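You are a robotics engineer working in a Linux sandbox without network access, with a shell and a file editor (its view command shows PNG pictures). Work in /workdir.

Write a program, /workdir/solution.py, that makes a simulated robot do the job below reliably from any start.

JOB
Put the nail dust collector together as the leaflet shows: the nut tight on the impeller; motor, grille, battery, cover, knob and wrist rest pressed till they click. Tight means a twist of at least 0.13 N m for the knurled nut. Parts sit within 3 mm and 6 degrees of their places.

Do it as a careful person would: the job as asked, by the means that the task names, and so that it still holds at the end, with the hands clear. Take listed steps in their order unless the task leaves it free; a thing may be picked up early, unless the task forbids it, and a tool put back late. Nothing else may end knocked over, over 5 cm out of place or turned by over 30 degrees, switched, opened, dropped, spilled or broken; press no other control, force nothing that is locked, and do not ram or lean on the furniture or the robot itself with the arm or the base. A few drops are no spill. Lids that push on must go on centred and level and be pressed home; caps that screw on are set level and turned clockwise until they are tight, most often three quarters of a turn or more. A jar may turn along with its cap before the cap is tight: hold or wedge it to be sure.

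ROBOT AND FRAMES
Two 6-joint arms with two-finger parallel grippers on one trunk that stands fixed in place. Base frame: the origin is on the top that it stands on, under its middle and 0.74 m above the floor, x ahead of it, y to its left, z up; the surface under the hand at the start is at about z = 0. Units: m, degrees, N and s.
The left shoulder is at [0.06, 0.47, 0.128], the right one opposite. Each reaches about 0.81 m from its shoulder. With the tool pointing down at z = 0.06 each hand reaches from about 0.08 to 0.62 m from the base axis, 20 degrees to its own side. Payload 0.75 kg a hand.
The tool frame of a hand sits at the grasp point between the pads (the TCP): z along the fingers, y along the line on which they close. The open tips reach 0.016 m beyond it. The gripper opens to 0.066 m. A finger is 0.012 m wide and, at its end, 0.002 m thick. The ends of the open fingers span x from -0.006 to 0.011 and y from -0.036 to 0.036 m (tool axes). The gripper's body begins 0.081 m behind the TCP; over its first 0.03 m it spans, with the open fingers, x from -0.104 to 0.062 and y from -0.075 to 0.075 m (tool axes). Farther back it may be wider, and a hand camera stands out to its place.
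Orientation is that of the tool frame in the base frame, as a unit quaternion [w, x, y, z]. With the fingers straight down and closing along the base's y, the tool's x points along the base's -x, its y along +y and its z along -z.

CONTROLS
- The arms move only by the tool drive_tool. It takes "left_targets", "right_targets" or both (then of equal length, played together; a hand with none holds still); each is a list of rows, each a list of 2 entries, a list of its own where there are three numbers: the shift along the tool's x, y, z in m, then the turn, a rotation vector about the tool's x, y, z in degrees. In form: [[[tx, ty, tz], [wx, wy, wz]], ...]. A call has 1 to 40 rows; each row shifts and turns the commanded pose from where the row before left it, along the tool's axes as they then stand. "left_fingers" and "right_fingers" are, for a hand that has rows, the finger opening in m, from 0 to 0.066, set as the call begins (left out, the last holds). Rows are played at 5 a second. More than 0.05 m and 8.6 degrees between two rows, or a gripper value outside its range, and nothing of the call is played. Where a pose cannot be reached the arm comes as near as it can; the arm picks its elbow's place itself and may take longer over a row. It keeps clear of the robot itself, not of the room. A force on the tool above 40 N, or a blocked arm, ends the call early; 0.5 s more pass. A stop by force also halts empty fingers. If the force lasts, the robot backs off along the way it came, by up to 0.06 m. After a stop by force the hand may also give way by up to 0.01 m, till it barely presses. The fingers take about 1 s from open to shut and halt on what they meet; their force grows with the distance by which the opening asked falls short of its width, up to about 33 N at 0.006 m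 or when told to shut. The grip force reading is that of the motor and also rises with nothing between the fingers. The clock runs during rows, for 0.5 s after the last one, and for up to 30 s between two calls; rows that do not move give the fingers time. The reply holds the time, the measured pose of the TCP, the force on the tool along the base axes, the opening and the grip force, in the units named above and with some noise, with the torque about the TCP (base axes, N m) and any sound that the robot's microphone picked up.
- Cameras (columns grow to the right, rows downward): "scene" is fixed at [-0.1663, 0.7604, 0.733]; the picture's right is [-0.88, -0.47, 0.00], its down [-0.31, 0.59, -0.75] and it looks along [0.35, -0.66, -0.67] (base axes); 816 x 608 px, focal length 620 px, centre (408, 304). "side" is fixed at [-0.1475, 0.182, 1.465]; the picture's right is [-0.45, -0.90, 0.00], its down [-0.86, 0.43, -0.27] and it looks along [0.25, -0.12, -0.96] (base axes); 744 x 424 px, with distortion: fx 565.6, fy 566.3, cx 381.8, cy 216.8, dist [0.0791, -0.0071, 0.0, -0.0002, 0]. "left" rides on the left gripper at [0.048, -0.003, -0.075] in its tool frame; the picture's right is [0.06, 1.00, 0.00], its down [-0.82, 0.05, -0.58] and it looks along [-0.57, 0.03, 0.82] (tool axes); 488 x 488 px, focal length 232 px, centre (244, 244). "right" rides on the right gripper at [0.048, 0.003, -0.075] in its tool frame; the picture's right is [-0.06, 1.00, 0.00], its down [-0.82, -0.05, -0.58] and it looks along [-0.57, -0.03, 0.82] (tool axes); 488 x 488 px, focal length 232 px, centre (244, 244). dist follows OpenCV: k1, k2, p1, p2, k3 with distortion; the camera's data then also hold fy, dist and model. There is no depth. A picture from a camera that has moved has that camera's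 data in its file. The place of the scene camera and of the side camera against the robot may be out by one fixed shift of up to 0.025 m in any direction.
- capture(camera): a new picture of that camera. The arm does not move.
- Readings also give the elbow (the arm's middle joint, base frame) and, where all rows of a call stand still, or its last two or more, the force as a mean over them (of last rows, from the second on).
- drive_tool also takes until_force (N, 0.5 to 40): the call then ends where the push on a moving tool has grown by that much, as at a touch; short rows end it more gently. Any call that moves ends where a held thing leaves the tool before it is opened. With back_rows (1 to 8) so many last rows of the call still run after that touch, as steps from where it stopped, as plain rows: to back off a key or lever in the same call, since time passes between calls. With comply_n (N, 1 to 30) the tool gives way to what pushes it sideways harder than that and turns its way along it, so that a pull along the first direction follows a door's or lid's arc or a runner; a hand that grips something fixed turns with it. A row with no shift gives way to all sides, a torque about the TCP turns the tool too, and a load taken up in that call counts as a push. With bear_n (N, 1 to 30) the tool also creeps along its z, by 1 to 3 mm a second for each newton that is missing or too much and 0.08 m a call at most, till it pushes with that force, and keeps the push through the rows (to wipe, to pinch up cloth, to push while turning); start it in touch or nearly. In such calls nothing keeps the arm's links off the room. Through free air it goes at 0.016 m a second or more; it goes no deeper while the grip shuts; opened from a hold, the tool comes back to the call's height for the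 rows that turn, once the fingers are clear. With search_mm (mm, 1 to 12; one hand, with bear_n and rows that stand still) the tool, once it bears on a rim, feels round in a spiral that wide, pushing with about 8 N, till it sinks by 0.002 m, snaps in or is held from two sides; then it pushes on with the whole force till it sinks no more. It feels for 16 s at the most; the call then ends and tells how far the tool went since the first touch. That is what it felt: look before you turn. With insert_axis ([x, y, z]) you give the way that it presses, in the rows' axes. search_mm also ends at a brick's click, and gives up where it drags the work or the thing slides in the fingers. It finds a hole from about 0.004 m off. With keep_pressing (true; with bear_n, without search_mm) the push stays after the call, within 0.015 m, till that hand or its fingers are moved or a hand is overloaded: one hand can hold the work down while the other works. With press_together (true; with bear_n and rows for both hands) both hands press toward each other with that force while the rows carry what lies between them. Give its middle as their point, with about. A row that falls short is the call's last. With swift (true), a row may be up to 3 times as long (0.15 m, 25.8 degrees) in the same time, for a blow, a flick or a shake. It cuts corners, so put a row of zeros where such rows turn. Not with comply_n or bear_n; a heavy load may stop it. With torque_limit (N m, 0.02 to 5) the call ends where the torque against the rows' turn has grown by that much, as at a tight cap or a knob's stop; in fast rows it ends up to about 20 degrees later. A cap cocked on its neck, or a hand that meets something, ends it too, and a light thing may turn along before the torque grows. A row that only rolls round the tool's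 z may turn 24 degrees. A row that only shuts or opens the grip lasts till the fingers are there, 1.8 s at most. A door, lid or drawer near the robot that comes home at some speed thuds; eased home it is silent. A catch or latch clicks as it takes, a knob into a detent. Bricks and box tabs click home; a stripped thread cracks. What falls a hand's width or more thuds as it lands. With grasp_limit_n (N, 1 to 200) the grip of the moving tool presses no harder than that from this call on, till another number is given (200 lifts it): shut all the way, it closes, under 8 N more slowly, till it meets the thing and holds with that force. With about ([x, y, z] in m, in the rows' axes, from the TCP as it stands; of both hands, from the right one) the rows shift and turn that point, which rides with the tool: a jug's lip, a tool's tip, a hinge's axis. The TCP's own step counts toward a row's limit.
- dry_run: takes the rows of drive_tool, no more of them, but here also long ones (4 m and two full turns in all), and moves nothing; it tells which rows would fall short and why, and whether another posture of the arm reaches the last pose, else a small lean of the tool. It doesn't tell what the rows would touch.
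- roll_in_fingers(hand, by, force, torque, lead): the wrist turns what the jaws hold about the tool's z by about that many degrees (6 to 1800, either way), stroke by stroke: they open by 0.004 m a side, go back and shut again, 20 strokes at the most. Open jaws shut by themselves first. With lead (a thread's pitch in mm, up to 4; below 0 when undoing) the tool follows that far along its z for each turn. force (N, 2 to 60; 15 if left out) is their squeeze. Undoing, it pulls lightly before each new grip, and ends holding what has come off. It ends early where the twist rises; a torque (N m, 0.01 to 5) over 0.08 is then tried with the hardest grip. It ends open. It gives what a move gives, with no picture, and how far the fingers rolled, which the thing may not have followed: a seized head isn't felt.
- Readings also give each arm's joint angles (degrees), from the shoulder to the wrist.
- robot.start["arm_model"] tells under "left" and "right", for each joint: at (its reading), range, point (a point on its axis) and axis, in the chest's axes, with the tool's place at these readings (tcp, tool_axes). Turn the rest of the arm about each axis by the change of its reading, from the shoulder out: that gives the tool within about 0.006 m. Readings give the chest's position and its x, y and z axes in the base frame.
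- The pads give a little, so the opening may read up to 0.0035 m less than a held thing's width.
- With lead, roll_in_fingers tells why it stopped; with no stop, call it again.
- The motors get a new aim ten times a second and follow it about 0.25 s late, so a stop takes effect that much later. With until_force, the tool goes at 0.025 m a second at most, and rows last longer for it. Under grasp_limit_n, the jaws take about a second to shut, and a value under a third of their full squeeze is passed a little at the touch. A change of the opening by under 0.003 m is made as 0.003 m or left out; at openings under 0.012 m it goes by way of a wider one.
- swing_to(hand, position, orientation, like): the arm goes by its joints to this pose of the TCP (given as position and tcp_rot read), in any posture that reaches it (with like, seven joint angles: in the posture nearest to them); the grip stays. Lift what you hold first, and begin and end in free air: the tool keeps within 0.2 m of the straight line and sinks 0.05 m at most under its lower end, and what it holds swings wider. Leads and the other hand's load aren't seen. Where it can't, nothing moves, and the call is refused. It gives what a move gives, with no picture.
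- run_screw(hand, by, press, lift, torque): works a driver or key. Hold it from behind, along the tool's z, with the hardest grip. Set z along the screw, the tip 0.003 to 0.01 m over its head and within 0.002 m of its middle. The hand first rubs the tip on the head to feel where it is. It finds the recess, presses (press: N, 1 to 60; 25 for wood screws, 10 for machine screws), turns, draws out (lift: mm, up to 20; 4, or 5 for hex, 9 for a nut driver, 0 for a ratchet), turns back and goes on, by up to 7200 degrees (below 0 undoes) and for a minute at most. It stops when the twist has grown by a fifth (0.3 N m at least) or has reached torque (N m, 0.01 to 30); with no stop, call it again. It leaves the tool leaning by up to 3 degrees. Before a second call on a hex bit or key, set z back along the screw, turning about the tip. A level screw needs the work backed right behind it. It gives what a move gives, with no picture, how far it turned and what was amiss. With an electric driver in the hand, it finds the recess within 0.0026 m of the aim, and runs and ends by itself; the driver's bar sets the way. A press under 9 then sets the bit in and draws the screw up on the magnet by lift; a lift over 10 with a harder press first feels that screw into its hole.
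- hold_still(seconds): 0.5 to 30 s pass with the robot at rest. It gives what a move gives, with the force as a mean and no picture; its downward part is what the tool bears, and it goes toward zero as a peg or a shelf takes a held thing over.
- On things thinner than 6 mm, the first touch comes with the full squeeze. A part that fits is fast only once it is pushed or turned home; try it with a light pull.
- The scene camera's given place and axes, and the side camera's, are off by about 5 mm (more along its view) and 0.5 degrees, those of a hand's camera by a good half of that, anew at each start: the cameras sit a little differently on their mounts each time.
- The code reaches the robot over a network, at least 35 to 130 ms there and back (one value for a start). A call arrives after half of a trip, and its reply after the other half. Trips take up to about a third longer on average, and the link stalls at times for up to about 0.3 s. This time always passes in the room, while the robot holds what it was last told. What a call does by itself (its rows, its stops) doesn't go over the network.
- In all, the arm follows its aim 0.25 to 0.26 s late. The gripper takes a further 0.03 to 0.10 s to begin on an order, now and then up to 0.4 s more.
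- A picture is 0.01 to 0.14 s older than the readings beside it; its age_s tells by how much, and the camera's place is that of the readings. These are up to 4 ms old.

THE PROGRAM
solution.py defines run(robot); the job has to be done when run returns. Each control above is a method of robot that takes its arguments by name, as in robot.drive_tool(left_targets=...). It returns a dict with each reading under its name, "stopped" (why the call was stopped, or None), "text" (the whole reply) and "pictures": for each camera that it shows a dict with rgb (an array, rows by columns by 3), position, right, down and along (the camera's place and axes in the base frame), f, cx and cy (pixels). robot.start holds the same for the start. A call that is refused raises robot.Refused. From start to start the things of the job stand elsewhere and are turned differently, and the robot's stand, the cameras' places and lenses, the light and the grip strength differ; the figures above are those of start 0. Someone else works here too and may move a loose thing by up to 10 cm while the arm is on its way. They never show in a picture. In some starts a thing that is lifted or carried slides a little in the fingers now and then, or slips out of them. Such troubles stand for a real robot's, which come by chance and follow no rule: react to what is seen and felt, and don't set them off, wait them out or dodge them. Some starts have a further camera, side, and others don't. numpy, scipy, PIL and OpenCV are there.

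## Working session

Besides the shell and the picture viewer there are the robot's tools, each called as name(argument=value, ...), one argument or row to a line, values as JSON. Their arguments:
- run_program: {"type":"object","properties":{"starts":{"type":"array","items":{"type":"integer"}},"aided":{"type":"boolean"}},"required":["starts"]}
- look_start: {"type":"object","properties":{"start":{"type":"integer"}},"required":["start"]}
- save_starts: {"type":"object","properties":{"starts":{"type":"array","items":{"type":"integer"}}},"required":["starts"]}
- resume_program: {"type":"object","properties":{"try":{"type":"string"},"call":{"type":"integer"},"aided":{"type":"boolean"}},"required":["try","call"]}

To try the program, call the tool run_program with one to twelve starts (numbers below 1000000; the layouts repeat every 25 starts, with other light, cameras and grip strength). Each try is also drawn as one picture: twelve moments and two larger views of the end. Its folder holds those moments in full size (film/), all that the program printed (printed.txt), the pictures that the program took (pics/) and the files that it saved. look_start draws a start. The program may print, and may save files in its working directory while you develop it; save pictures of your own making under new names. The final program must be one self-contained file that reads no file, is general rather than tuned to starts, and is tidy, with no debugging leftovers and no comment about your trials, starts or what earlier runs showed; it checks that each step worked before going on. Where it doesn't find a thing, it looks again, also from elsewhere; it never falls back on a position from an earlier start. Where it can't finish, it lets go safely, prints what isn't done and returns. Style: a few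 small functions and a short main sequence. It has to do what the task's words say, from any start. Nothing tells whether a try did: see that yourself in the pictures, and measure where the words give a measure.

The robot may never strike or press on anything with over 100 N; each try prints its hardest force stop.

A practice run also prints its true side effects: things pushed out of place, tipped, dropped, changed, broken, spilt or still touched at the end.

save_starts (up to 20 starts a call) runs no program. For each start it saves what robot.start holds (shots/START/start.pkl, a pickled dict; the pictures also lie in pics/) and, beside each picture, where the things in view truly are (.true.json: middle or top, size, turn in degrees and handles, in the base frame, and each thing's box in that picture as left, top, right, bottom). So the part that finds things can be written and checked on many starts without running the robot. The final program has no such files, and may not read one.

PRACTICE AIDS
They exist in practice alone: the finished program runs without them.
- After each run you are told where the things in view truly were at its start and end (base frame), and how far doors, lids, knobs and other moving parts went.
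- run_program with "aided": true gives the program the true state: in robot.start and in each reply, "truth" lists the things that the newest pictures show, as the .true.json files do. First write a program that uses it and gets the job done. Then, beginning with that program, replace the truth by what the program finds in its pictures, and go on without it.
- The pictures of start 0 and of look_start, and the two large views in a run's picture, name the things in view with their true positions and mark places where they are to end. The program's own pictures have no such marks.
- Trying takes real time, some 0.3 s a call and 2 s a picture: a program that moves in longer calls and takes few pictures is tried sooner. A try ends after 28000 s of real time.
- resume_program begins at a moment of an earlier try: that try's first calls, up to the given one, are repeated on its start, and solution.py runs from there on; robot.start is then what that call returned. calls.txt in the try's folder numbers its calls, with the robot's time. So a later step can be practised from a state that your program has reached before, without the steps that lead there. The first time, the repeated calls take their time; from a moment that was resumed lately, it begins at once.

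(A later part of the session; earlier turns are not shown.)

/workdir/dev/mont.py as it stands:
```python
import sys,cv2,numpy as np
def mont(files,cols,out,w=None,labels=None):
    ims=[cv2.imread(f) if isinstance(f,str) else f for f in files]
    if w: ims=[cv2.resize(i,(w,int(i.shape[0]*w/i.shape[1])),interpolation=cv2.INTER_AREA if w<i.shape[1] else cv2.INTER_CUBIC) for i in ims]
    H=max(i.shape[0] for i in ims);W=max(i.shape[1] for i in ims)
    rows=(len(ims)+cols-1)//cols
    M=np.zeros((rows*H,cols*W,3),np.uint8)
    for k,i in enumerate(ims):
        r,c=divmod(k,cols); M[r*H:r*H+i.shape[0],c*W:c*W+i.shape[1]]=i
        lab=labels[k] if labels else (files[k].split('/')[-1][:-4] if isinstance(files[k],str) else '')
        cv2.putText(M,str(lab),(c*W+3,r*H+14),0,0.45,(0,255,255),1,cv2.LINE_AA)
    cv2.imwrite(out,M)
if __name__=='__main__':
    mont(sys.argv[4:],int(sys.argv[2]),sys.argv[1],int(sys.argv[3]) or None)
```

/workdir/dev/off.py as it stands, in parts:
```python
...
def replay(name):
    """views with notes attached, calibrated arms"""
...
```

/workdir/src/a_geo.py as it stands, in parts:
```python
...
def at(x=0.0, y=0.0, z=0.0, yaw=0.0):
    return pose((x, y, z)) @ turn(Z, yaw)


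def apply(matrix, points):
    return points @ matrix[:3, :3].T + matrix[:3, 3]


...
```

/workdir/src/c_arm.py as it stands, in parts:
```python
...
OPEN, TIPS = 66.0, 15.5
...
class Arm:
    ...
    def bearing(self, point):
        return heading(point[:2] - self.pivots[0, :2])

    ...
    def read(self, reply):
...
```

View /workdir/runs/022_start7/film.png

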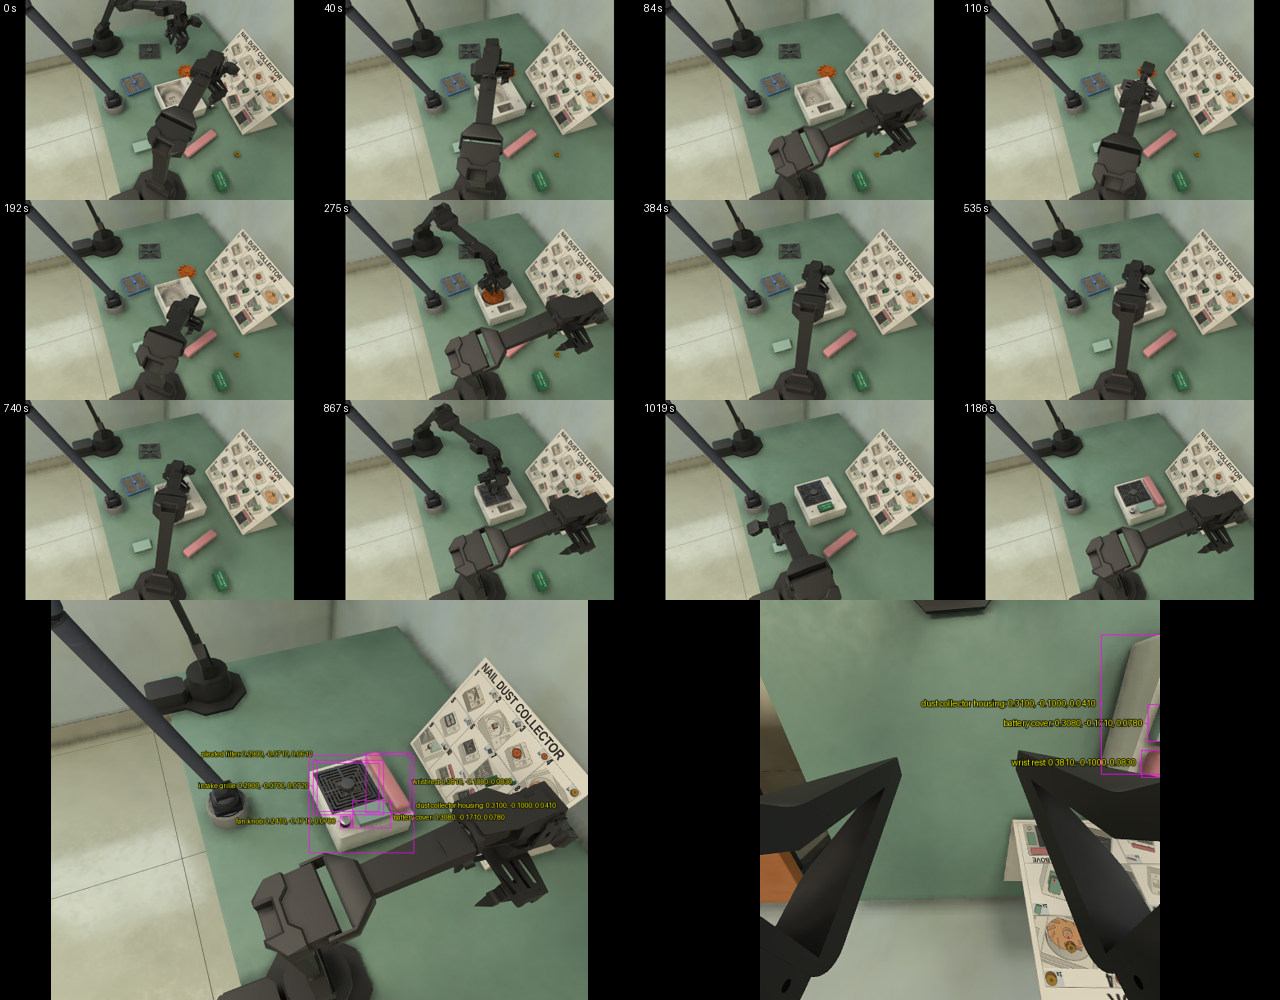

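```bash
cd /workdir; cat runs/022_start7/marks.txt | tr '\n' ';'; echo; cat dev/calls.py; cat dev/t40.py; cat dev/t34.py
```

```text
48 motor;68 motor;79 over motor;93 impeller;107 over impeller;127 nut;140 over nut;336 filter;348 over filter;363 grille;376 over grille;430 battery;442 over battery;458 cover;470 over cover;487 knob;499 over knob;516 rest;529 over rest;
exec(open('/workdir/dev/off.py').read())
L,arms,V=replay(sys.argv[1]);lo,hi=int(sys.argv[2]),int(sys.argv[3]);k=0;t=0
for n,kw,r in L[1:]:
    if n=='note':
        if lo<=k<=hi:
            if kw['tag']=='load':g=gap(kw['prior'],kw['grip']);print('    load',kw['name'],'m%.2f'%kw['match'],g[:3].round(1),(g[3:]/DEG).round(1))
            elif kw['tag'] in('measure','housing'):g=gap(kw['prior'],kw['place']);print('   ',kw['tag'],kw.get('name',''),'m%.2f'%kw['match'],kw['place'][:3,3].round(1),g[:3].round(1),(g[3:]/DEG).round(1),kw.get('shown',''))
            else:print('   ',kw['tag'],{a:(b.round(2) if isinstance(b,np.ndarray) else b) for a,b in kw.items() if a!='tag' and not(isinstance(b,np.ndarray) and b.ndim>1) and not isinstance(b,list)})
        continue
    k+=1
    if n=='drive_tool':
        s='left' if 'left_targets' in kw else 'right';a=arms[s];a.read(r)
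        if lo<=k<=hi:print(k,s[0],len(kw[s+'_targets']),'%.1fs'%(r['time']-t),'tips',apply(a.tool,TIPS*Z).round(1),'z',(a.tool[:2,2]/DEG).round(1),'q5',round(a.q[5]/DEG),'F',a.force,'T',r[s+'_wrist_torque'][2],'o',round(a.opening,1),r[s+'_grip_force'],*[f'{x}={np.round(y,3)}' for x,y in kw.items() if 'targets' not in x and x!='insert_axis'],(r.get('heard') or '')[:30],(r['stopped'] or '')[:100])
        t=r['time']
exec(open('/workdir/dev/off.py').read())
L=readlog(sys.argv[1]);k=0;last=None
for n,kw,r in L:
    if n=='note':continue
    T=r.get('truth');T=T['things'] if isinstance(T,dict) else T
    if T and int(sys.argv[2])<=k<=int(sys.argv[3]):
        for t in T:
            if t['name'].split()[-1] in sys.argv[4:]:print(k,t)
    k+=1
exec(open('/workdir/dev/off.py').read())
L,arms,V=replay(sys.argv[1]);lo,hi=int(sys.argv[2]),int(sys.argv[3]);k=0;last=None
for n,kw,r in L[1:]:
    if n=='note':continue
    k+=1
    if lo<=k<=hi:
        T=r.get('truth');T=T['things'] if isinstance(T,dict) else T
        if T:
            s=' | '.join(f"{t['name'].split()[-1]} {np.round(np.array(t['centre'])*1e3,1).tolist()} {t['yaw']}" for t in T if t['name'].split()[-1] in sys.argv[4:])
            if s!=last or r.get('heard'):print(k,n[:4],s,r.get('heard') or '')
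            last=s
```

```bash
cd /workdir; python dev/calls.py 022_start7 150 230 | cut -c1-220
```

```text
150 r 5 1.9s tips [278.8 -68.6  49.3] z [ 0.2 -0.2] q5 6 F [0.9, 3.6, -2.5] T -0.01 o 22.8 33.0  
    load nut m0.55 [-0.   0.1  0.3] [-0.1  0.4 -0. ]
    housing  m0.72 [ 302.9 -101.4    1.2] [-0.   0.3  0.1] [ 0.2 -0.1 -0. ] 71
152 r 8 2.5s tips [284.7 -66.7  52.5] z [1.  1.3] q5 6 F [-0.5, 2.0, 1.1] T -0.11 o 22.8 33.3  
153 r 8 2.2s tips [284.8 -69.   52.3] z [1.  0.6] q5 6 F [-1.7, -2.4, -0.8] T 0.01 o 22.8 33.2  
154 r 8 2.1s tips [284.3 -68.2  52.6] z [0.9 0.8] q5 6 F [-1.0, -3.1, 0.5] T -0.04 o 22.8 33.2  
155 r 8 2.2s tips [285.9 -67.8  52.5] z [1.4 0.9] q5 6 F [-0.9, -2.6, 0.0] T 0.01 o 22.8 33.0  
156 r 8 2.1s tips [284.6 -67.6  52.5] z [0.9 1. ] q5 6 F [-1.3, -1.8, 0.4] T -0.05 o 22.8 33.0  
    load nut m0.61 [ 0.3 -0.1 -1.7] [ 0.1 -1.   0. ]
    housing  m0.78 [ 303.  -101.4    1.1] [ 0.1  0.  -0.2] [-0.1  0.2  0.3] 62
158 r 8 2.5s tips [285.4 -66.5  49.1] z [0.1 0.1] q5 5 F [-0.5, 0.6, 2.0] T -0.03 o 22.8 33.4  
159 r 8 2.1s tips [284.  -68.2  48.9] z [-0.1 -0.3] q5 6 F [-0.4, 2.2, -0.2] T -0.05 o 22.8 33.5  
160 r 8 2.2s tips [285.7 -68.1  48.7] z [ 0.3 -0.3] q5 6 F [0.5, 0.7, -0.1] T 0.04 o 22.8 32.7  
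161 r 8 2.2s tips [284.8 -67.7  48.9] z [ 0.  -0.2] q5 6 F [0.5, 0.7, 0.3] T -0.05 o 22.8 32.9  
162 r 5 1.5s tips [284.  -69.2  42.3] z [-0.4 -1.1] q5 6 F [-2.4, -6.6, 8.4] T -0.01 o 22.8 33.1  
    load nut m0.71 [-0.2 -0.   0.5] [ 0.1 -0.5  0. ]
    housing  m0.82 [ 302.7 -101.3    1.3] [-0.2  0.1  0.3] [-0.   0.  -0.3] 56
    tap {'name': 'nut', 'way': array([-0.39, -0.77, -3.23]), 'spot': array([-0.03, -0.03,  0.  ])}
164 r 12 4.8s tips [284.9 -69.9  41.6] z [-0.6 -1.6] q5 45 F [-0.1, -3.5, 7.8] T 0.1 o 22.8 33.4 torque_limit=0.1 pop 
165 r 6 1.8s tips [284.9 -69.8  41.6] z [-0.6 -1.6] q5 45 F [0.5, -3.4, 7.3] T 0.15 o 22.8 33.0 right_fingers=0.0  
166 r 11 2.7s tips [285.  -70.   41.4] z [-0.7 -1.5] q5 45 F [-3.5, -4.9, 6.3] T 0.02 o 22.8 33.5  
167 r 11 2.8s tips [284.9 -70.   35.1] z [-0.8 -1.8] q5 45 F [0.8, 0.5, 0.2] T 0.08 o 22.4 33.1  
168 r 11 2.7s tips [284.8 -70.   34.9] z [-0.9 -1.9] q5 45 F [-1.5, -3.1, -0.2] T 0.01 o 22.4 33.4  
169 r 13 3.4s tips [283.7 -69.8  34.4] z [-1.  -1.7] q5 -44 F [-0.5, -0.1, 0.4] T -0.02 o 34.3 0.1 right_fingers=0.034  
170 r 3 1.4s tips [283.5 -70.2  34.4] z [-1.  -1.9] q5 -44 F [0.2, -1.1, 1.1] T -0.01 o 22.8 19.1 right_fingers=0.02  
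171 r 12 4.1s tips [283.3 -70.3  34.3] z [-1. -2.] q5 45 F [-1.6, -1.6, -2.3] T 0.05 o 22.8 19.2 torque_limit=0.1  
172 r 6 1.8s tips [283.3 -70.3  34.4] z [-1. -2.] q5 45 F [0.1, 1.0, -1.4] T 0.06 o 22.4 32.5 right_fingers=0.0  
173 r 11 2.7s tips [283.3 -70.2  34.3] z [-1.1 -2.2] q5 45 F [-1.6, -1.9, -0.5] T 0.0 o 22.4 32.2  
174 r 11 2.8s tips [283.8 -71.   30.9] z [-1.2 -2.3] q5 45 F [-0.7, -3.0, -5.8] T -0.05 o 22.4 31.6 snap 
175 r 13 3.4s tips [282.2 -69.2  31.2] z [-1. -2.] q5 -44 F [2.1, 3.7, 0.2] T -0.05 o 34.3 0.0 right_fingers=0.034  
176 r 3 1.3s tips [280.8 -69.8  31.4] z [-1.4 -2.3] q5 -44 F [0.9, 2.8, 0.0] T -0.06 o 22.8 15.8 right_fingers=0.02  
177 r 12 4.2s tips [283.7 -71.8  30.7] z [-1.3 -2.4] q5 45 F [1.8, 3.1, -0.2] T 0.1 o 22.8 16.0 torque_limit=0.1  
178 r 13 3.5s tips [280.5 -70.4  32.1] z [-1.5 -2.5] q5 -45 F [-0.7, -0.3, -1.4] T -0.04 o 33.7 0.2 right_fingers=0.034  
179 r 3 1.4s tips [278.9 -70.4  32.5] z [-1.7 -2.7] q5 -45 F [0.6, 3.1, 0.2] T 0.05 o 23.1 18.7 right_fingers=0.02  
180 r 12 5.4s tips [284.6 -72.8  32.4] z [-1.2 -2.7] q5 45 F [2.1, 2.0, -0.5] T 0.07 o 23.1 18.8 torque_limit=0.1 pop 
181 r 6 1.7s tips [284.2 -72.9  32.7] z [-1.3 -2.7] q5 45 F [0.9, -0.2, -0.4] T 0.05 o 22.8 31.4 right_fingers=0.0  
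182 r 11 2.8s tips [284.2 -73.1  32.3] z [-1.3 -2.7] q5 45 F [0.5, -0.4, -3.2] T 0.06 o 22.8 32.1  
183 r 11 2.7s tips [284.2 -72.9  31.9] z [-1.5 -2.7] q5 45 F [-0.3, -1.7, -3.6] T 0.04 o 22.8 32.3  
184 r 11 2.8s tips [284.6 -73.1  29.9] z [-1.4 -2.9] q5 45 F [1.6, 2.3, -2.6] T 0.02 o 22.4 30.9 snap 
185 r 13 3.3s tips [283.7 -72.3  32.1] z [-1.5 -2.7] q5 -44 F [1.3, 1.6, -2.1] T -0.06 o 34.3 0.0 right_fingers=0.034  
186 r 3 1.4s tips [280.  -70.9  32.2] z [-1.6 -2.7] q5 -45 F [-0.4, 1.1, -0.1] T -0.07 o 22.8 19.1 right_fingers=0.02 pop 
187 r 12 4.6s tips [282.7 -71.6  33.8] z [-1.3 -2.6] q5 45 F [0.5, 1.1, -0.1] T 0.09 o 22.8 18.8 torque_limit=0.1  
188 r 6 1.7s tips [282.6 -71.7  34.2] z [-1.3 -2.6] q5 45 F [-0.5, -1.6, 0.1] T 0.06 o 22.4 31.9 right_fingers=0.0  
189 r 11 2.8s tips [282.8 -72.1  33.9] z [-1.5 -2.6] q5 45 F [-0.1, -0.4, -3.7] T -0.01 o 22.4 31.9  
190 r 11 2.7s tips [283.4 -72.6  33.1] z [-1.6 -2.7] q5 45 F [-1.1, -0.6, -2.5] T 0.05 o 22.4 31.7  
191 r 11 2.8s tips [283.6 -73.7  29.8] z [-1.7 -3. ] q5 45 F [0.5, 0.4, -7.6] T 0.01 o 22.4 31.7 snap 
192 r 13 3.5s tips [283.6 -71.5  34.5] z [-1.7 -2.4] q5 -45 F [1.0, 1.4, -1.5] T -0.02 o 34.3 0.1 right_fingers=0.034  
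193 r 3 1.4s tips [280.6 -72.3  35. ] z [-1.8 -3. ] q5 -45 F [-2.8, -3.3, 0.1] T -0.05 o 22.8 18.4 right_fingers=0.02  
194 r 12 4.5s tips [282.3 -72.6  35.3] z [-1.8 -2.8] q5 20 F [1.6, -0.2, 0.8] T -0.13 o 22.4 18.4 torque_limit=0.1  stopped in row 10 (right hand): the torque grew by the amount asked; the commanded pose is now the m
195 r 10 2.8s tips [284.2 -71.3  39.6] z [-1.5 -1.8] q5 -45 F [5.3, 7.5, -0.9] T -0.08 o 33.7 0.0 right_fingers=0.034  
196 r 3 1.3s tips [280.5 -71.7  39.4] z [-2.  -2.2] q5 -45 F [-0.4, 1.1, -0.3] T -0.06 o 22.8 18.2 right_fingers=0.02  
197 r 6 2.0s tips [280.5 -71.8  39.4] z [-1.9 -2.1] q5 -45 F [-0.1, 1.9, -0.6] T -0.05 o 22.4 32.4 right_fingers=0.0  
198 r 1 0.7s tips [280.5 -71.8  39.4] z [-1.8 -2.2] q5 -44 F [-0.3, -0.1, -0.7] T 0.08 o 22.4 31.7  
199 r 1 0.8s tips [280.6 -71.8  39.4] z [-1.9 -2.1] q5 -42 F [0.9, -0.7, 0.3] T 0.09 o 22.4 32.1  
200 r 1 0.7s tips [280.8 -71.8  39.4] z [-1.7 -2.2] q5 -40 F [0.2, 0.6, 0.6] T 0.06 o 22.4 32.0 pop 
201 r 1 0.8s tips [280.7 -71.7  39.5] z [-1.8 -2.3] q5 -39 F [0.2, 0.9, 0.6] T 0.07 o 22.4 32.0  
202 r 1 0.7s tips [280.7 -71.6  39.6] z [-1.7 -2.1] q5 -38 F [1.7, 3.0, 0.5] T 0.06 o 22.4 32.2  
203 r 1 0.8s tips [280.7 -71.6  39.6] z [-1.8 -2.2] q5 -36 F [2.4, 3.6, -0.3] T 0.09 o 22.4 32.6  
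204 r 1 0.7s tips [280.8 -71.6  39.7] z [-1.7 -2.2] q5 -35 F [2.6, 3.7, -0.7] T 0.04 o 22.4 32.0  
205 r 1 0.8s tips [281.2 -71.5  40.7] z [-1.6 -2.2] q5 -33 F [0.6, -0.2, 0.3] T 0.11 o 22.4 31.9  
206 r 1 0.8s tips [281.2 -71.5  40.8] z [-1.7 -2.1] q5 -32 F [1.4, 3.1, 0.3] T 0.08 o 22.4 31.9  
207 r 1 0.7s tips [281.2 -71.4  40.8] z [-1.7 -2.1] q5 -30 F [1.5, 3.0, 1.0] T 0.09 o 22.4 31.9  
208 r 1 0.8s tips [281.2 -71.4  40.8] z [-1.8 -2.1] q5 -29 F [2.3, 3.4, 0.0] T 0.09 o 22.4 32.0  
209 r 1 0.8s tips [281.2 -71.3  40.8] z [-1.7 -2. ] q5 -27 F [1.6, 2.8, 0.0] T 0.1 o 22.4 31.9  
210 r 1 0.8s tips [281.4 -71.3  40.8] z [-1.6 -2. ] q5 -26 F [1.4, 4.2, 0.4] T 0.07 o 22.4 32.2  
211 r 1 0.8s tips [281.4 -71.3  40.8] z [-1.6 -2. ] q5 -24 F [2.1, 2.4, 0.1] T 0.03 o 22.4 32.1  
212 r 1 0.8s tips [281.3 -71.3  40.7] z [-1.8 -1.9] q5 -23 F [2.7, 3.1, -0.1] T 0.09 o 22.4 32.4  
213 r 1 0.7s tips [281.5 -71.2  40.8] z [-1.5 -2. ] q5 -21 F [2.6, 3.6, 0.2] T 0.09 o 22.4 31.4  
214 r 1 0.8s tips [281.5 -71.2  40.8] z [-1.6 -2. ] q5 -20 F [3.3, 4.0, 0.0] T 0.06 o 22.4 31.4  
215 r 1 0.8s tips [281.5 -71.2  40.8] z [-1.6 -1.9] q5 -18 F [1.9, 2.7, 0.2] T 0.06 o 22.4 31.5  
216 r 1 0.7s tips [281.4 -71.2  40.8] z [-1.6 -1.8] q5 -17 F [1.5, 2.4, -0.6] T 0.1 o 22.4 32.2  
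217 r 1 0.8s tips [281.3 -71.5  40.9] z [-1.6 -2. ] q5 -15 F [-0.1, -1.7, 0.4] T 0.08 o 22.4 31.8  
218 r 1 0.7s tips [281.6 -71.3  40.9] z [-1.5 -1.9] q5 -14 F [2.3, 3.6, 0.4] T 0.05 o 22.4 32.4  
219 r 1 0.8s tips [281.7 -71.3  41. ] z [-1.6 -1.9] q5 -13 F [2.0, 3.3, 0.0] T 0.12 o 22.4 31.8  
220 r 1 0.7s tips [281.7 -71.3  41. ] z [-1.6 -1.9] q5 -11 F [-0.3, -1.9, 0.2] T 0.07 o 22.4 32.0  
221 r 1 0.8s tips [281.7 -71.2  41. ] z [-1.6 -1.8] q5 -10 F [3.2, 2.7, -0.1] T 0.11 o 22.4 32.3  
222 r 12 2.9s tips [282.5 -71.6  40.5] z [-1.5 -1.8] q5 44 F [1.6, 1.5, 0.9] T 0.09 o 22.4 31.8 torque_limit=0.1  
223 r 6 1.8s tips [282.4 -71.6  40.5] z [-1.5 -1.7] q5 44 F [0.9, 1.1, 0.3] T 0.09 o 22.4 31.7 right_fingers=0.0  
224 r 11 2.8s tips [282.5 -72.1  40. ] z [-1.5 -1.9] q5 45 F [2.3, 2.7, 0.3] T 0.01 o 22.4 31.6  
225 r 11 2.8s tips [282.7 -73.3  36.9] z [-1.7 -2.4] q5 45 F [-0.8, 0.6, 0.2] T -0.01 o 22.4 31.3  
226 r 11 2.9s tips [282.5 -73.5  35.9] z [-1.7 -2.4] q5 45 F [0.5, 0.7, -0.7] T 0.02 o 22.4 31.1  
227 r 13 3.3s tips [282.  -72.4  38.1] z [-1.7 -2.1] q5 -45 F [1.2, 3.3, -2.2] T -0.05 o 34.3 0.0 right_fingers=0.034  
228 r 3 1.4s tips [281.8 -72.5  38.2] z [-1.8 -2.2] q5 -45 F [1.5, 4.4, 0.1] T -0.06 o 22.8 15.8 right_fingers=0.02  
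229 r 12 4.9s tips [281.9 -72.1  39.1] z [-1.7 -2. ] q5 44 F [0.6, -1.8, -0.6] T 0.07 o 22.8 15.8 torque_limit=0.1  
230 r 6 2.0s tips [282.  -72.1  39.3] z [-1.6 -2. ] q5 44 F [0.0, -0.1, -0.1] T 0.03 o 22.4 31.9 right_fingers=0.0  
```

```bash
cd /workdir; cat dev/off.py; cat dev/t42.py; cat > dev/t47.py <<'EOF'
exec(open('/workdir/dev/off.py').read())
run=sys.argv[1]
L,arms,V=replay(run)
M=[l.split(None,1) for l in open(f'/workdir/runs/{run}/marks.txt').read().strip().split('\n')]
lo=[int(a) for a,b in M if b=='over nut'][0];hi=[int(a) for a,b in M if b=='filter'][0]
k=0;p0=None;started=False;line=''
for n,kw,r in L[1:]:
    if n=='note':
        if kw['tag']=='tap' and kw['name']=='nut':started=True;p0=None
        continue
    k+=1
    if n!='drive_tool':continue
    s='left' if 'left_targets' in kw else 'right';a=arms[s]
    if started and p0 is None:
        p0=apply(a.tool,TIPS*Z+X);R=at(yaw=a.bearing(p0))[:3,:3];print('start',p0.round(1),'r',norm(p0[:2]-a.pivots[0,:2]).round())
    a.read(r)
    if started and lo<=k<=hi:
        p=R.T@(apply(a.tool,TIPS*Z+X)-p0);rows=len(kw[s+'_targets']);f=kw.get(s+'_fingers')
        kind='S' if 'torque_limit' in kw else 'O' if f and f>.03 else 'C' if f else 'c' if f==0 else 'P' if rows==11 else 't' if rows==1 else '?'
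        h=(r.get('heard') or '').upper()
        if kind in 'tc' and not h:continue
        if kind=='O':print(line);line='%d '%k
        line+=f"{kind}({p[0]:4.1f} {p[1]:4.1f} {p[2]+p0[2]:4.1f}){h} "
print(line)
EOF
for s in 4 9 11 3; do python dev/t47.py 022_start$s; done
```

```text
import sys,pickle,time,glob,os;sys.path.insert(0,'/workdir/dev')
exec(''.join(open(f).read() for f in sorted(glob.glob('/workdir/src/[a-y]_*.py'))))
np.set_printoptions(precision=2,suppress=True,linewidth=170)
from mont import mont
class Stub:
    Refused=Exception
class Lazy(View):
    def __init__(s,arm,p):
        s.arm,s.q,s.opening,s.pic=arm,arm.q.copy(),arm.opening,p;s.rgb=p['rgb'];s.focal,s.centre=p['f'],np.array([p['cx'],p['cy']])-.5
    @property
    @lru_cache(40)
    def free(s):return s.mask()
def readlog(name):
    f=open(f'/workdir/runs/{name}/log.pkl','rb');L=[]
    while True:
        try:x=pickle.load(f)
        except Exception:break
        if isinstance(x,list):return x
        L.append(x)
    return L
def loadrun(name):
    L=readlog(name);r=Stub();r.start=L[0][2]
    arms={s:Arm(r,s) for s in('left','right')};views=[]
    if 'pictures' in r.start and r.start['left_width']>.06:
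        for a in arms.values():a.mount=fit_mount(View(a,r.start['pictures'][a.side]))[0]
    n=0
    for k,(name,kw,rep) in enumerate(L[1:],1):
        if name!='note':n+=1
        if name=='capture':
            a=arms[kw['camera']];p=rep['pictures'][a.side];v=Lazy(a,p);v.call=n;v.tag=L[k+1][1].get('tag') if k+1<len(L) else None;v.truth=rep.get('truth');views.append(v)
        elif rep and 'left_position' in rep:
            for a in arms.values():a.read(rep)
    return L,arms,views
def truth(n):
    out={}
    import json
    for f in glob.glob(f'/workdir/shots/{n%25}/pics/*.true.json'):
        for t in json.load(open(f))['things']:out[t['name'].split()[-1].replace('pack','battery')]=(np.array(t['centre'])*1e3,t['yaw'])
    return out
def bgr(v):return np.uint8(v.rgb[...,::-1]).copy()
def draw(v,items,z=2,crop=None,others=()):
    im=cv2.resize(bgr(v),None,fx=z,fy=z,interpolation=cv2.INTER_CUBIC);U=[]
    for shape,T in items:
        S=v.visible(shape,T,others)
        if not len(S):continue
        u=v.project(apply(inv(v.camera)@T,S[:,:3]));U.append(u)
        for p in u:cv2.circle(im,tuple(np.round(((p+.5)*z-.5)*8).astype(int)),9,(0,0,255),-1,cv2.LINE_AA,3)
    if crop and U:
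        u=np.vstack(U);h=int(max(crop,(u.max(0)-u.min(0)).max()/2+8));h=min(h,244);m=np.clip(((u.min(0)+u.max(0))/2).astype(int),h,488-h);im=im[(m[1]-h)*z:(m[1]+h)*z,(m[0]-h)*z:(m[0]+h)*z]
    return im
def load007(n):
    L,arms,V=loadrun(f'007_start{n}');o,H=pickle.load(open('/workdir/dev/cal007.pkl','rb'))[n]
    for s,a in arms.items():a.offset=o[s]
    return arms,V,H
N007=(0,1,3,4,7,14,17,20,21,23)
def ba(build,p0,free,items,rounds=(4,3,2,2),show=True):
    """items: [view,frame,body,slack,others]; frame is the prior mean"""
    p=dict(p0);xs=[np.zeros(6) if len(it)<6 else it[5] for it in items];nf=len(free)
    for reach in rounds:
        sh=build(**p);A=np.eye(nf)*.05;b=np.zeros(nf);blocks=[];ms=[]
        for it,x in zip(items,xs):
            v,F,B,slack,oth=it[:5];place=F@twist(x)@B;eye=apply(inv(place),v.camera[:3,3]);S=sh.outline(eye)
            vis=v.visible(sh,place,oth);idx=np.array([np.flatnonzero((S==r).all(1))[0] for r in vis],int)
            if len(idx)<12:blocks.append(None);continue
            C=inv(v.camera)@F;e,n,w=v.edges(moved(C@twist(x)@B,S[idx]),reach,2.)
            f=lambda S,x:((v.project(apply(C@twist(x)@B,S[idx,:3]))-e)*n).sum(1)
            r=f(S,x);cols=[]
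            for k in free:
                for h in(1e-4,-1e-4):
                    S2=build(**{**p,k:p[k]+h}).outline(eye)
                    if len(S2)==len(S):break
                cols.append((f(S2,x)-r)/h)
            Jp=np.array(cols).T;Jx=np.array([(f(S,x+np.eye(6)[i]*1e-5)-r)/1e-5 for i in range(6)]).T
            W=w/((.3+.15*reach**1.3)**2+(2*r)**2);Hxx=Jx.T*W@Jx+np.diag(slack**-2.);Hpx=Jp.T*W@Jx;gx=Jx.T*W@r+x/slack**2;Hi=inv(Hxx)
            A+=Jp.T*W@Jp-Hpx@Hi@Hpx.T;b+=Jp.T*W@r-Hpx@Hi@gx;blocks.append((Hi,Hpx,gx));ms.append(np.mean(np.sqrt(w)*np.exp(-(r/.9)**2)))
        d=-np.linalg.solve(A,b)*1.3;p.update({k:p[k]+x for k,x in zip(free,d)})
        xs=[x if bl is None else x-1.3*bl[0]@(bl[2]+bl[1].T@d/1.3) for x,bl in zip(xs,blocks)]
    if show:print(len(items),' '.join(f'{k}={p[k]:.2f}({s:.2f})' for k,s in zip(free,np.sqrt(np.diag(inv(A))))),'match',np.percentile(ms,[10,50,90]))
    return p,[it[1]@twist(x)@it[2] for it,x in zip(items,xs)]
def replay(name):
    """views with notes attached, calibrated arms"""
    L,arms,V=loadrun(name);c=[l[1] for l in L if l[0]=='note' and l[1]['tag'] in('cal','resume')]
    base=0
    if c and c[0]['tag']=='cal':
        for a,o,m in zip(arms.values(),c[0]['o'],c[0]['m']):a.offset=o;a.mount=m
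    elif c:
        base=c[0]['mark']['call']
        for a,d in zip(arms.values(),c[0]['mark']['arms']):a.offset=d['offset'];a.mount=d['mount'];a.hue=d['hue']
    it=iter(V);v=None;nm=''
    for n,kw,rep in L[1:]:
        if n=='capture':v=next(it);v.notes={};v.call+=base;v.name=nm
        elif n=='note' and v is not None:
            v.notes[kw['tag']]=kw;nm=v.name=kw.get('name',nm)
    return L,arms,V
KIT={t.name:t for t in kit()}
def show(v,z=1,crop=None):
    it=[];n=v.notes;lab=f'{v.call} {v.name}'
    if 'measure' in n:it.append((KIT[v.name].shape,n['measure']['place']));lab+=f" m{n['measure']['match']:.2f}"
    if 'load' in n:it.append((KIT[v.name].shape,v.tool@n['load']['grip']));lab+=f" l{n['load']['match']:.2f}"
    im=draw(v,it,z,crop if 'housing' not in n else None)
    if 'housing' in n:
        S=v.visible(KIT['housing'].shape,n['housing']['place'],it);lab+=f" h{n['housing']['match']:.2f}"
        for p in v.project(apply(inv(v.camera)@n['housing']['place'],S[:,:3])):cv2.circle(im,tuple(np.round(((p+.5)*z-.5)*8).astype(int)),9,(255,0,255),-1,cv2.LINE_AA,3)
    return im,lab+' '+' '.join(k for k in n if k not in('measure','load','housing'))
def sheet(V,cols=4,w=400,out='/workdir/dev/m.png',z=2,crop=None):
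    r=[show(v,z,crop) for v in V];mont([x[0] for x in r],cols,out,w,[x[1] for x in r])
def note(*a,**k):pass
def say(*a):print(*a)
exec(open('/workdir/dev/off.py').read())
L,arms,V=replay(sys.argv[1]);lo,hi=int(sys.argv[2]),int(sys.argv[3]);k=0
for n,kw,r in L[1:]:
    if n=='note':continue
    k+=1
    if n=='drive_tool' and lo<=k<=hi:
        s='left' if 'left_targets' in kw else 'right';a=arms[s];a.read(r)
        rows=np.array(kw[s+'_targets']);print(k,(a.q/DEG).round(2),'sum',(rows[:,0].sum(0)*1e3).round(1),rows[:,1].sum(0).round(2),'reach',round(norm(apply(a.tool,-200*Z)-a.pivots[1])))
        print('    ',' | '.join(l for l in r['text'].split('\n') if not l.startswith(('left_','right_','chest','time','truth')))[:300])
start [142.1  77.7  41.5] r 554.0
S( 0.3  0.4 41.3) 
204 O( 0.5 -0.9 38.4) C(-0.3 -0.6 38.1) S(-0.1  0.9 37.8) 
207 O(-1.2 -0.1 34.9) C(-1.4 -1.0 35.0) S(-0.9  1.9 35.1) 
210 O(-0.8 -0.1 34.7) C(-0.4  0.1 34.7) S(-0.4  1.0 34.7) 
213 O(-0.8 -1.0 38.2) C(-0.5 -0.2 38.2) S(-0.3  1.1 37.7) 
216 O(-0.3 -1.4 36.3) C(-0.1  0.0 36.2) S(-0.1  1.1 35.8) 
219 O(-0.5 -0.6 34.5) C(-0.7 -0.7 34.5) S(-0.5  1.3 34.1) 
222 O( 0.1  0.2 34.4) C( 0.0  0.2 34.3) S(-0.0  0.7 33.8) 
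225 O(-0.8 -0.6 34.0) C(-0.7 -0.6 34.1) S(-0.6  1.6 33.8) 
228 O(-1.2 -0.3 34.5) C(-0.1 -0.0 35.0) S(-0.1  1.0 34.9) 
231 O( 0.2 -0.5 36.1) C(-0.4 -0.2 36.1) S(-0.1  1.2 35.5) 
234 O(-0.5 -0.5 37.9) C(-0.5 -0.3 38.4) S(-0.5  1.2 37.9) 
237 O(-0.5 -0.3 37.2) C(-0.3 -0.0 37.2) S(-0.3  1.3 36.7) 
240 O(-0.4 -1.0 36.8) C(-0.3 -0.4 36.8) S(-0.4  1.1 36.1) 
243 O(-1.3 -0.7 33.8) C(-0.6 -0.3 33.5) S(-0.7  1.4 33.4) 
246 O( 0.8  0.1 34.9) C( 0.4  0.5 34.7) S( 0.4  0.5 34.7) 
249 O(-1.7 -1.1 29.7) C(-2.0 -1.3 29.9) S(-3.4  4.0 30.4) 
277 O(-1.5  2.5 34.3) C(-1.0  2.1 34.3) S(-1.3  1.8 34.4) 
280 O(-1.4  0.4 34.1) C(-1.9  1.3 34.4) S(-2.8  3.3 34.2) 
283 O(-0.5  1.5 35.8) C(-1.7  2.6 35.7) S(-1.7  2.3 35.8) 
286 O(-0.3  1.2 37.8) C(-0.7  3.5 37.8) S(-0.6  1.4 37.6) 
289 O(-1.2  0.4 37.1) C(-2.2  2.0 37.1) S(-2.2  2.9 36.8) 
292 O(-0.2  1.3 37.0) C(-0.7  3.0 36.8) S(-0.6  1.6 36.6) 
295 O(-0.5  0.6 38.5) C(-0.9  2.3 38.7) S(-1.0  1.9 38.2) 
298 O( 0.3  0.7 39.5) C(-0.2  3.0 39.4) S( 0.3  1.0 39.0) 
301 O( 0.1 -0.6 36.7) C(-0.6  2.1 36.4) 
311 O(-0.6  2.6 36.4) ?(-1.5  4.0 133.6) 
start [288.2  29.8  43. ] r 549.0
S( 0.3  0.4 42.7) 
195 O( 0.9 -1.1 36.5) C(-0.2 -0.7 35.8) S(-0.2  0.8 35.2) 
198 O(-0.4 -0.5 36.0) C( 0.2 -0.4 36.0) S( 0.2  0.6 35.5) 
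201 O(-2.0 -0.8 34.8) C(-1.5 -1.6 35.0) S(-1.6  2.1 35.6) 
204 O( 1.1 -0.5 38.4) C( 0.4  0.3 37.8) S( 0.4  0.1 37.0) 
207 O(-0.6 -0.6 36.3) C(-0.4 -0.3 35.9) S(-0.3  1.1 35.6) 
210 O( 0.6 -1.4 37.2) C( 0.1 -0.2 37.3) S( 0.0  0.5 36.4) 
213 O(-0.0 -0.7 39.2) C( 0.3 -0.1 38.4) S( 0.2  0.3 37.7) 
216 O(-0.1 -0.8 37.3) C( 0.1 -0.2 36.3) S( 0.2  0.4 35.8) 
219 O( 0.1 -1.3 36.2) C(-0.1 -0.6 36.2) S(-0.2  0.7 35.8) 
222 O(-0.0 -0.6 37.0) C( 0.1 -0.1 37.0) S( 0.3  0.4 36.2) 
225 O(-1.2 -0.8 35.3) C(-1.1 -1.2 35.5) S(-0.9  1.7 35.5) 
228 O(-0.1 -0.9 37.5) C( 0.2  0.1 37.1) S( 0.0  0.4 36.3) 
231 O(-0.3 -0.9 35.8) C(-0.7 -0.8 36.1) S(-0.6  1.2 35.7) 
234 O(-0.4 -0.7 35.8) C(-0.5 -0.8 35.9) S(-0.5  1.1 35.8) 
237 O(-0.2 -1.1 36.2) C(-0.7 -0.9 36.3) S(-0.6  1.2 35.8) 
240 O(-0.9 -0.3 36.0) C(-1.0 -0.6 36.2) S(-1.0  1.5 36.1) 
243 O(-1.8 -0.8 35.5) C(-1.6 -1.3 35.6) S(-2.2  2.0 35.6) 
246 O(-1.4  0.0 36.3) C(-1.0  1.0 36.4) S(-0.9  1.0 36.2) 
249 O(-0.6 -0.9 35.8) C(-1.8 -0.3 35.9) S(-1.8  1.6 35.9) 
252 O(-1.1 -0.4 37.2) C(-1.4  0.3 37.4) S(-1.3  1.3 37.0) 
255 O(-0.2 -0.1 39.8) C(-0.7  0.9 40.0) S(-0.8  0.6 39.5) 
258 O(-2.1 -1.1 37.2) C(-2.0 -0.6 37.2) S(-2.0  2.0 36.8) 
261 O(-1.3 -0.2 37.6) C(-1.4  0.0 40.0) S(-1.6  1.7 39.5) 
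264 O(-0.8 -0.5 40.8) C(-1.2 -0.1 40.8) S(-1.5  1.1 40.1) 
267 O(-0.9 -1.1 39.2) C(-1.3  0.1 39.4) t(-1.9  0.6 39.5)POP P(-2.4  0.4 39.2)SNAP 
284 O(-0.7  1.1 39.2) P(-1.0  1.9 122.8) 
start [181.1  30.3  44.1] r 515.0
S( 0.1 -0.3 43.8) 
187 O(-0.3 -1.3 38.8) C(-0.9 -0.5 38.7) S(-0.9  0.5 38.0) 
190 O(-0.9 -1.0 37.7) C(-1.1 -1.1 37.6) S(-1.4  0.5 37.2) 
193 O(-2.9 -0.2 37.4) C(-1.4 -1.3 37.2) S(-1.8  0.8 36.5) 
196 O(-1.3 -1.1 37.3) C(-1.2 -0.9 37.3) S(-1.3  0.8 36.8) 
199 O(-2.6 -0.9 37.1) C(-2.3 -1.5 37.1) S(-2.3  1.6 36.7) 
202 O(-2.3 -0.0 36.9) C(-1.8 -1.0 36.8) S(-2.7  1.3 36.5) 
205 O(-2.0 -0.5 37.0) C(-2.0 -0.5 37.0) S(-2.1  1.2 36.8) 
208 O(-1.7 -0.9 37.4) C(-2.0 -0.6 37.5) S(-2.2  1.2 37.3) 
211 O(-2.8 -0.7 38.2) C(-2.8 -0.6 38.4) S(-3.1  1.9 38.0) 
214 O(-2.3  0.0 38.6) C(-2.4 -0.1 38.7) S(-2.5  1.4 38.2) 
217 O(-2.0 -1.0 38.1) C(-2.6 -0.7 38.3)POP S(-2.6  2.3 38.0) P(-2.9  1.0 37.4) P(-3.2  1.0 36.2) P(-2.8  1.7 35.9)SNAP 
224 O( 0.0 -1.5 40.3) C(-1.0  1.1 40.1)POP S(-0.7  1.5 41.9) P(-0.9  1.3 41.5) P(-0.7  1.2 37.5) P(-2.3  1.0 35.5)SNAP 
231 O(-2.0 -0.7 39.7) C(-1.2  0.8 41.3)POP S(-1.2  1.3 40.9) P(-1.5  1.4 40.7) P(-2.7  0.9 38.4) P(-2.7  1.2 35.5)SNAP 
238 O( 0.6 -0.7 40.2) C(-0.8  1.8 40.7) S(-0.6  0.4 40.6) 
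241 O( 0.7 -0.9 41.0) C(-1.1  1.0 41.1) S(-1.2  0.9 41.0) 
244 O( 0.6 -0.4 42.9) C(-0.1  0.7 43.0)POP S( 0.3  0.4 42.7) P(-0.2  0.1 42.0)SNAP 
249 O(-0.0 -1.3 41.6) C(-0.2  0.4 41.3) S(-0.3  0.4 40.9) 
252 O(-0.7 -1.5 41.2) C(-0.3 -0.8 41.3)POP S( 0.7  0.4 41.8) P(-0.2  0.8 40.3)SNAP 
257 O( 1.3 -0.7 40.1) C( 0.4  0.1 40.2) S( 0.5  0.1 40.0) 
260 O( 0.7 -1.8 40.2) C( 0.2 -0.8 40.0) S( 0.2  0.5 39.7) 
263 O( 1.4 -2.5 40.1) C( 0.9 -1.1 40.3) S( 0.8  0.2 39.9) 
266 O( 1.5 -1.6 39.8) C( 1.2 -0.7 39.6) S( 1.4 -0.3 39.4) 
269 O( 1.5 -2.1 39.6) C( 0.8 -1.5 39.6) S( 1.0  0.2 39.3) 
272 O( 1.9 -2.8 39.2) C( 1.7 -1.6 39.0) S( 1.5 -0.7 38.5) 
275 O(-0.6 -3.9 32.2) C(-0.7 -4.1 32.3) t(-0.9 -4.0 32.4)POP P(-1.7 -3.9 32.3)SNAP 
285 O(-3.3 -3.8 32.6) ?(-5.7 -1.3 133.3) 
start [283.9 126.   43.9] r 410.0
S(-0.5 -0.8 43.4) 
172 O(-0.3 -1.4 40.9) C(-1.6  0.4 40.5) S(-1.2 -0.2 40.0) 
175 O( 0.3 -1.3 39.0) C(-1.3  0.6 38.6) S(-1.3 -0.4 38.3) 
178 O(-0.5 -2.2 38.1) C(-1.3 -0.8 38.1)POP S(-1.6  0.7 37.6) P(-1.8  0.6 37.6) P(-1.6  0.5 36.0) P(-2.1  0.4 36.0)SNAP 
185 O(-1.1 -2.6 36.1) C(-1.0 -1.5 36.2)POP S(-2.1  1.0 36.0) P(-2.0  1.0 36.0) P(-2.3  0.8 35.9)SNAP 
191 O(-1.5 -1.5 36.7) C(-2.6 -0.8 36.6) S(-2.6  0.8 36.4) 
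194 O(-1.5 -2.4 36.7) C(-2.4 -1.2 36.6) S(-2.3  0.7 36.4) 
197 O(-1.9 -2.1 36.7) C(-1.6 -1.5 36.8)POP S(-1.8  1.0 36.8) P(-1.7 -0.3 36.7) P(-1.7 -0.4 36.2) P(-2.3  0.3 35.9)SNAP 
204 O(-1.6 -2.1 36.8) C(-2.4 -1.5 36.8) S(-2.5  0.6 36.8) 
207 O(-1.3 -2.9 37.5) C(-2.8 -1.9 37.3) S(-2.5  0.8 37.2) 
210 O(-1.4 -3.0 37.5) C(-2.5 -1.8 37.5) S(-2.6  0.9 37.5) 
213 O(-1.8 -3.2 37.7) C(-1.7 -2.2 37.9)POP S(-1.8  0.8 37.7) P(-2.4  0.1 36.9) P(-2.4  0.2 36.2) P(-2.3  0.3 36.1) 
220 O(-2.1 -3.0 36.7)SNAP C(-2.4 -2.7 36.8) S(-2.5  0.2 36.8) 
223 O(-1.4 -3.4 37.4) C(-1.7 -2.6 37.5)POP S(-1.8  0.2 37.4) P(-2.0 -0.3 37.0) P(-1.9 -0.3 35.9) P(-1.9 -0.3 35.8) 
230 O(-2.6 -3.5 36.8)SNAP C(-2.3 -3.2 37.0)POP S(-2.0  0.2 37.2) P(-2.4 -0.2 36.8) P(-2.1 -0.1 36.2) P(-2.1 -0.1 36.0) 
237 O(-2.3 -4.3 36.9)SNAP C(-2.5 -3.9 37.1) S(-2.8  0.3 37.0) 
240 O(-2.0 -4.5 38.1) C(-2.0 -3.8 38.3)POP S(-1.7  0.0 38.4) P(-2.3  0.3 37.7)SNAP 
245 O(-2.4 -4.8 38.4) C(-3.0 -3.9 38.8) S(-2.8  0.9 38.2) 
248 O(-2.2 -5.5 38.7) C(-2.3 -4.9 39.0)POP S(-1.5  0.0 39.8) P(-2.7 -0.1 37.7)SNAP 
253 O(-1.8 -5.6 38.7) C(-1.9 -5.0 38.8) S(-1.8 -1.1 38.7) 
256 O(-0.7 -5.8 38.7) C(-1.2 -4.4 39.1) S(-1.3 -1.8 38.7) 
259 O(-0.9 -6.1 39.2) C(-0.9 -5.3 39.3)POP S(-1.2 -1.9 39.3) P(-1.7 -1.2 38.7)SNAP 
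264 O(-0.9 -6.7 39.4) C(-1.1 -5.9 39.4)POP S(-0.8 -2.0 39.4) P(-1.5 -1.3 38.6)SNAP 
269 O(-0.8 -6.7 39.1) C(-0.6 -5.7 39.1)POP S(-0.7 -2.0 39.2) P(-1.2 -1.9 38.4)SNAP 
274 O( 0.3 -7.2 38.7) C(-1.1 -6.0 38.8) S(-1.6 -3.1 38.6) 
277 O( 0.1 -4.7 38.1) C(-0.2 -4.5 38.2) 
286 O(-1.5 -4.3 38.8) ?(-2.2 -6.5 128.0) 
```

```bash
cd /workdir; ls dev | tr '\n' ' '; ls runs | tr '\n' ' '; grep -l "resume" dev/*.py; cat runs/022_start3/marks.txt | tr '\n' ';'; grep -rl grasp_limit dev/*.py src_021 | head
```

```text
Ts.pkl Ts2.pkl Ts3.pkl W005.pkl an1.py ba.py base0.py base1.py cal007.pkl calls.py f1.py f2.py geo.py h1.py h2.py h3.py h4.py hook.py k1.py k2.py k3.py k4.py k5.py kin.pkl lay.py leaf.py lg.py m.png m0.png m14.png m2.png mk.sh mont.py names.py off.py p1.py p2.py pa.txt pb.txt plan_a.txt plot.py rs.sh sh.py st.py t1.py t10.py t11.py t12.py t13.py t14.py t15.py t16.py t17.py t18.py t19.py t2.py t20.py t21.py t22.py t23.py t24.py t25.py t26.py t27.py t28.py t29.py t3.py t30.py t31.py t32.py t33.py t34.py t35.py t36.py t4.py t40.py t41.py t42.py t43.py t44.py t45.py t46.py t47.py t5.py t6.py t7.py t8.py t9.py v1.py x1.py x2.py x3.py x4.py x5.py x6.py x7.py x8.py 003_start0 004_start0 005_start0 006_start11 006_start13 006_start2 007_start0 007_start1 007_start14 007_start17 007_start20 007_start21 007_start23 007_start3 007_start4 007_start7 008_start4 009_start0 010_start0 010_start2 011_start0 012_start0 013_start0 014_start0 015_start0 016_start0 016_start11 016_start2 016_start7 017_start11 018_start0 018_start5 019_start0 020_start0 020_start25 020_start50 021_start1 021_start10 021_start11 021_start12 021_start2 021_start3 021_start4 021_start5 021_start6 021_start7 021_start8 021_start9 022_start11 022_start3 022_start4 022_start5 022_start7 022_start9 dev/off.py
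dev/t16.py
dev/t18.py
48 motor;67 motor;81 over motor;93 impeller;108 over impeller;123 nut;140 nut;154 over nut;287 filter;298 over filter;312 grille;326 over grille;338 battery;353 over battery;372 cover;385 over cover;400 knob;414 over knob;441 rest;454 over rest;
```

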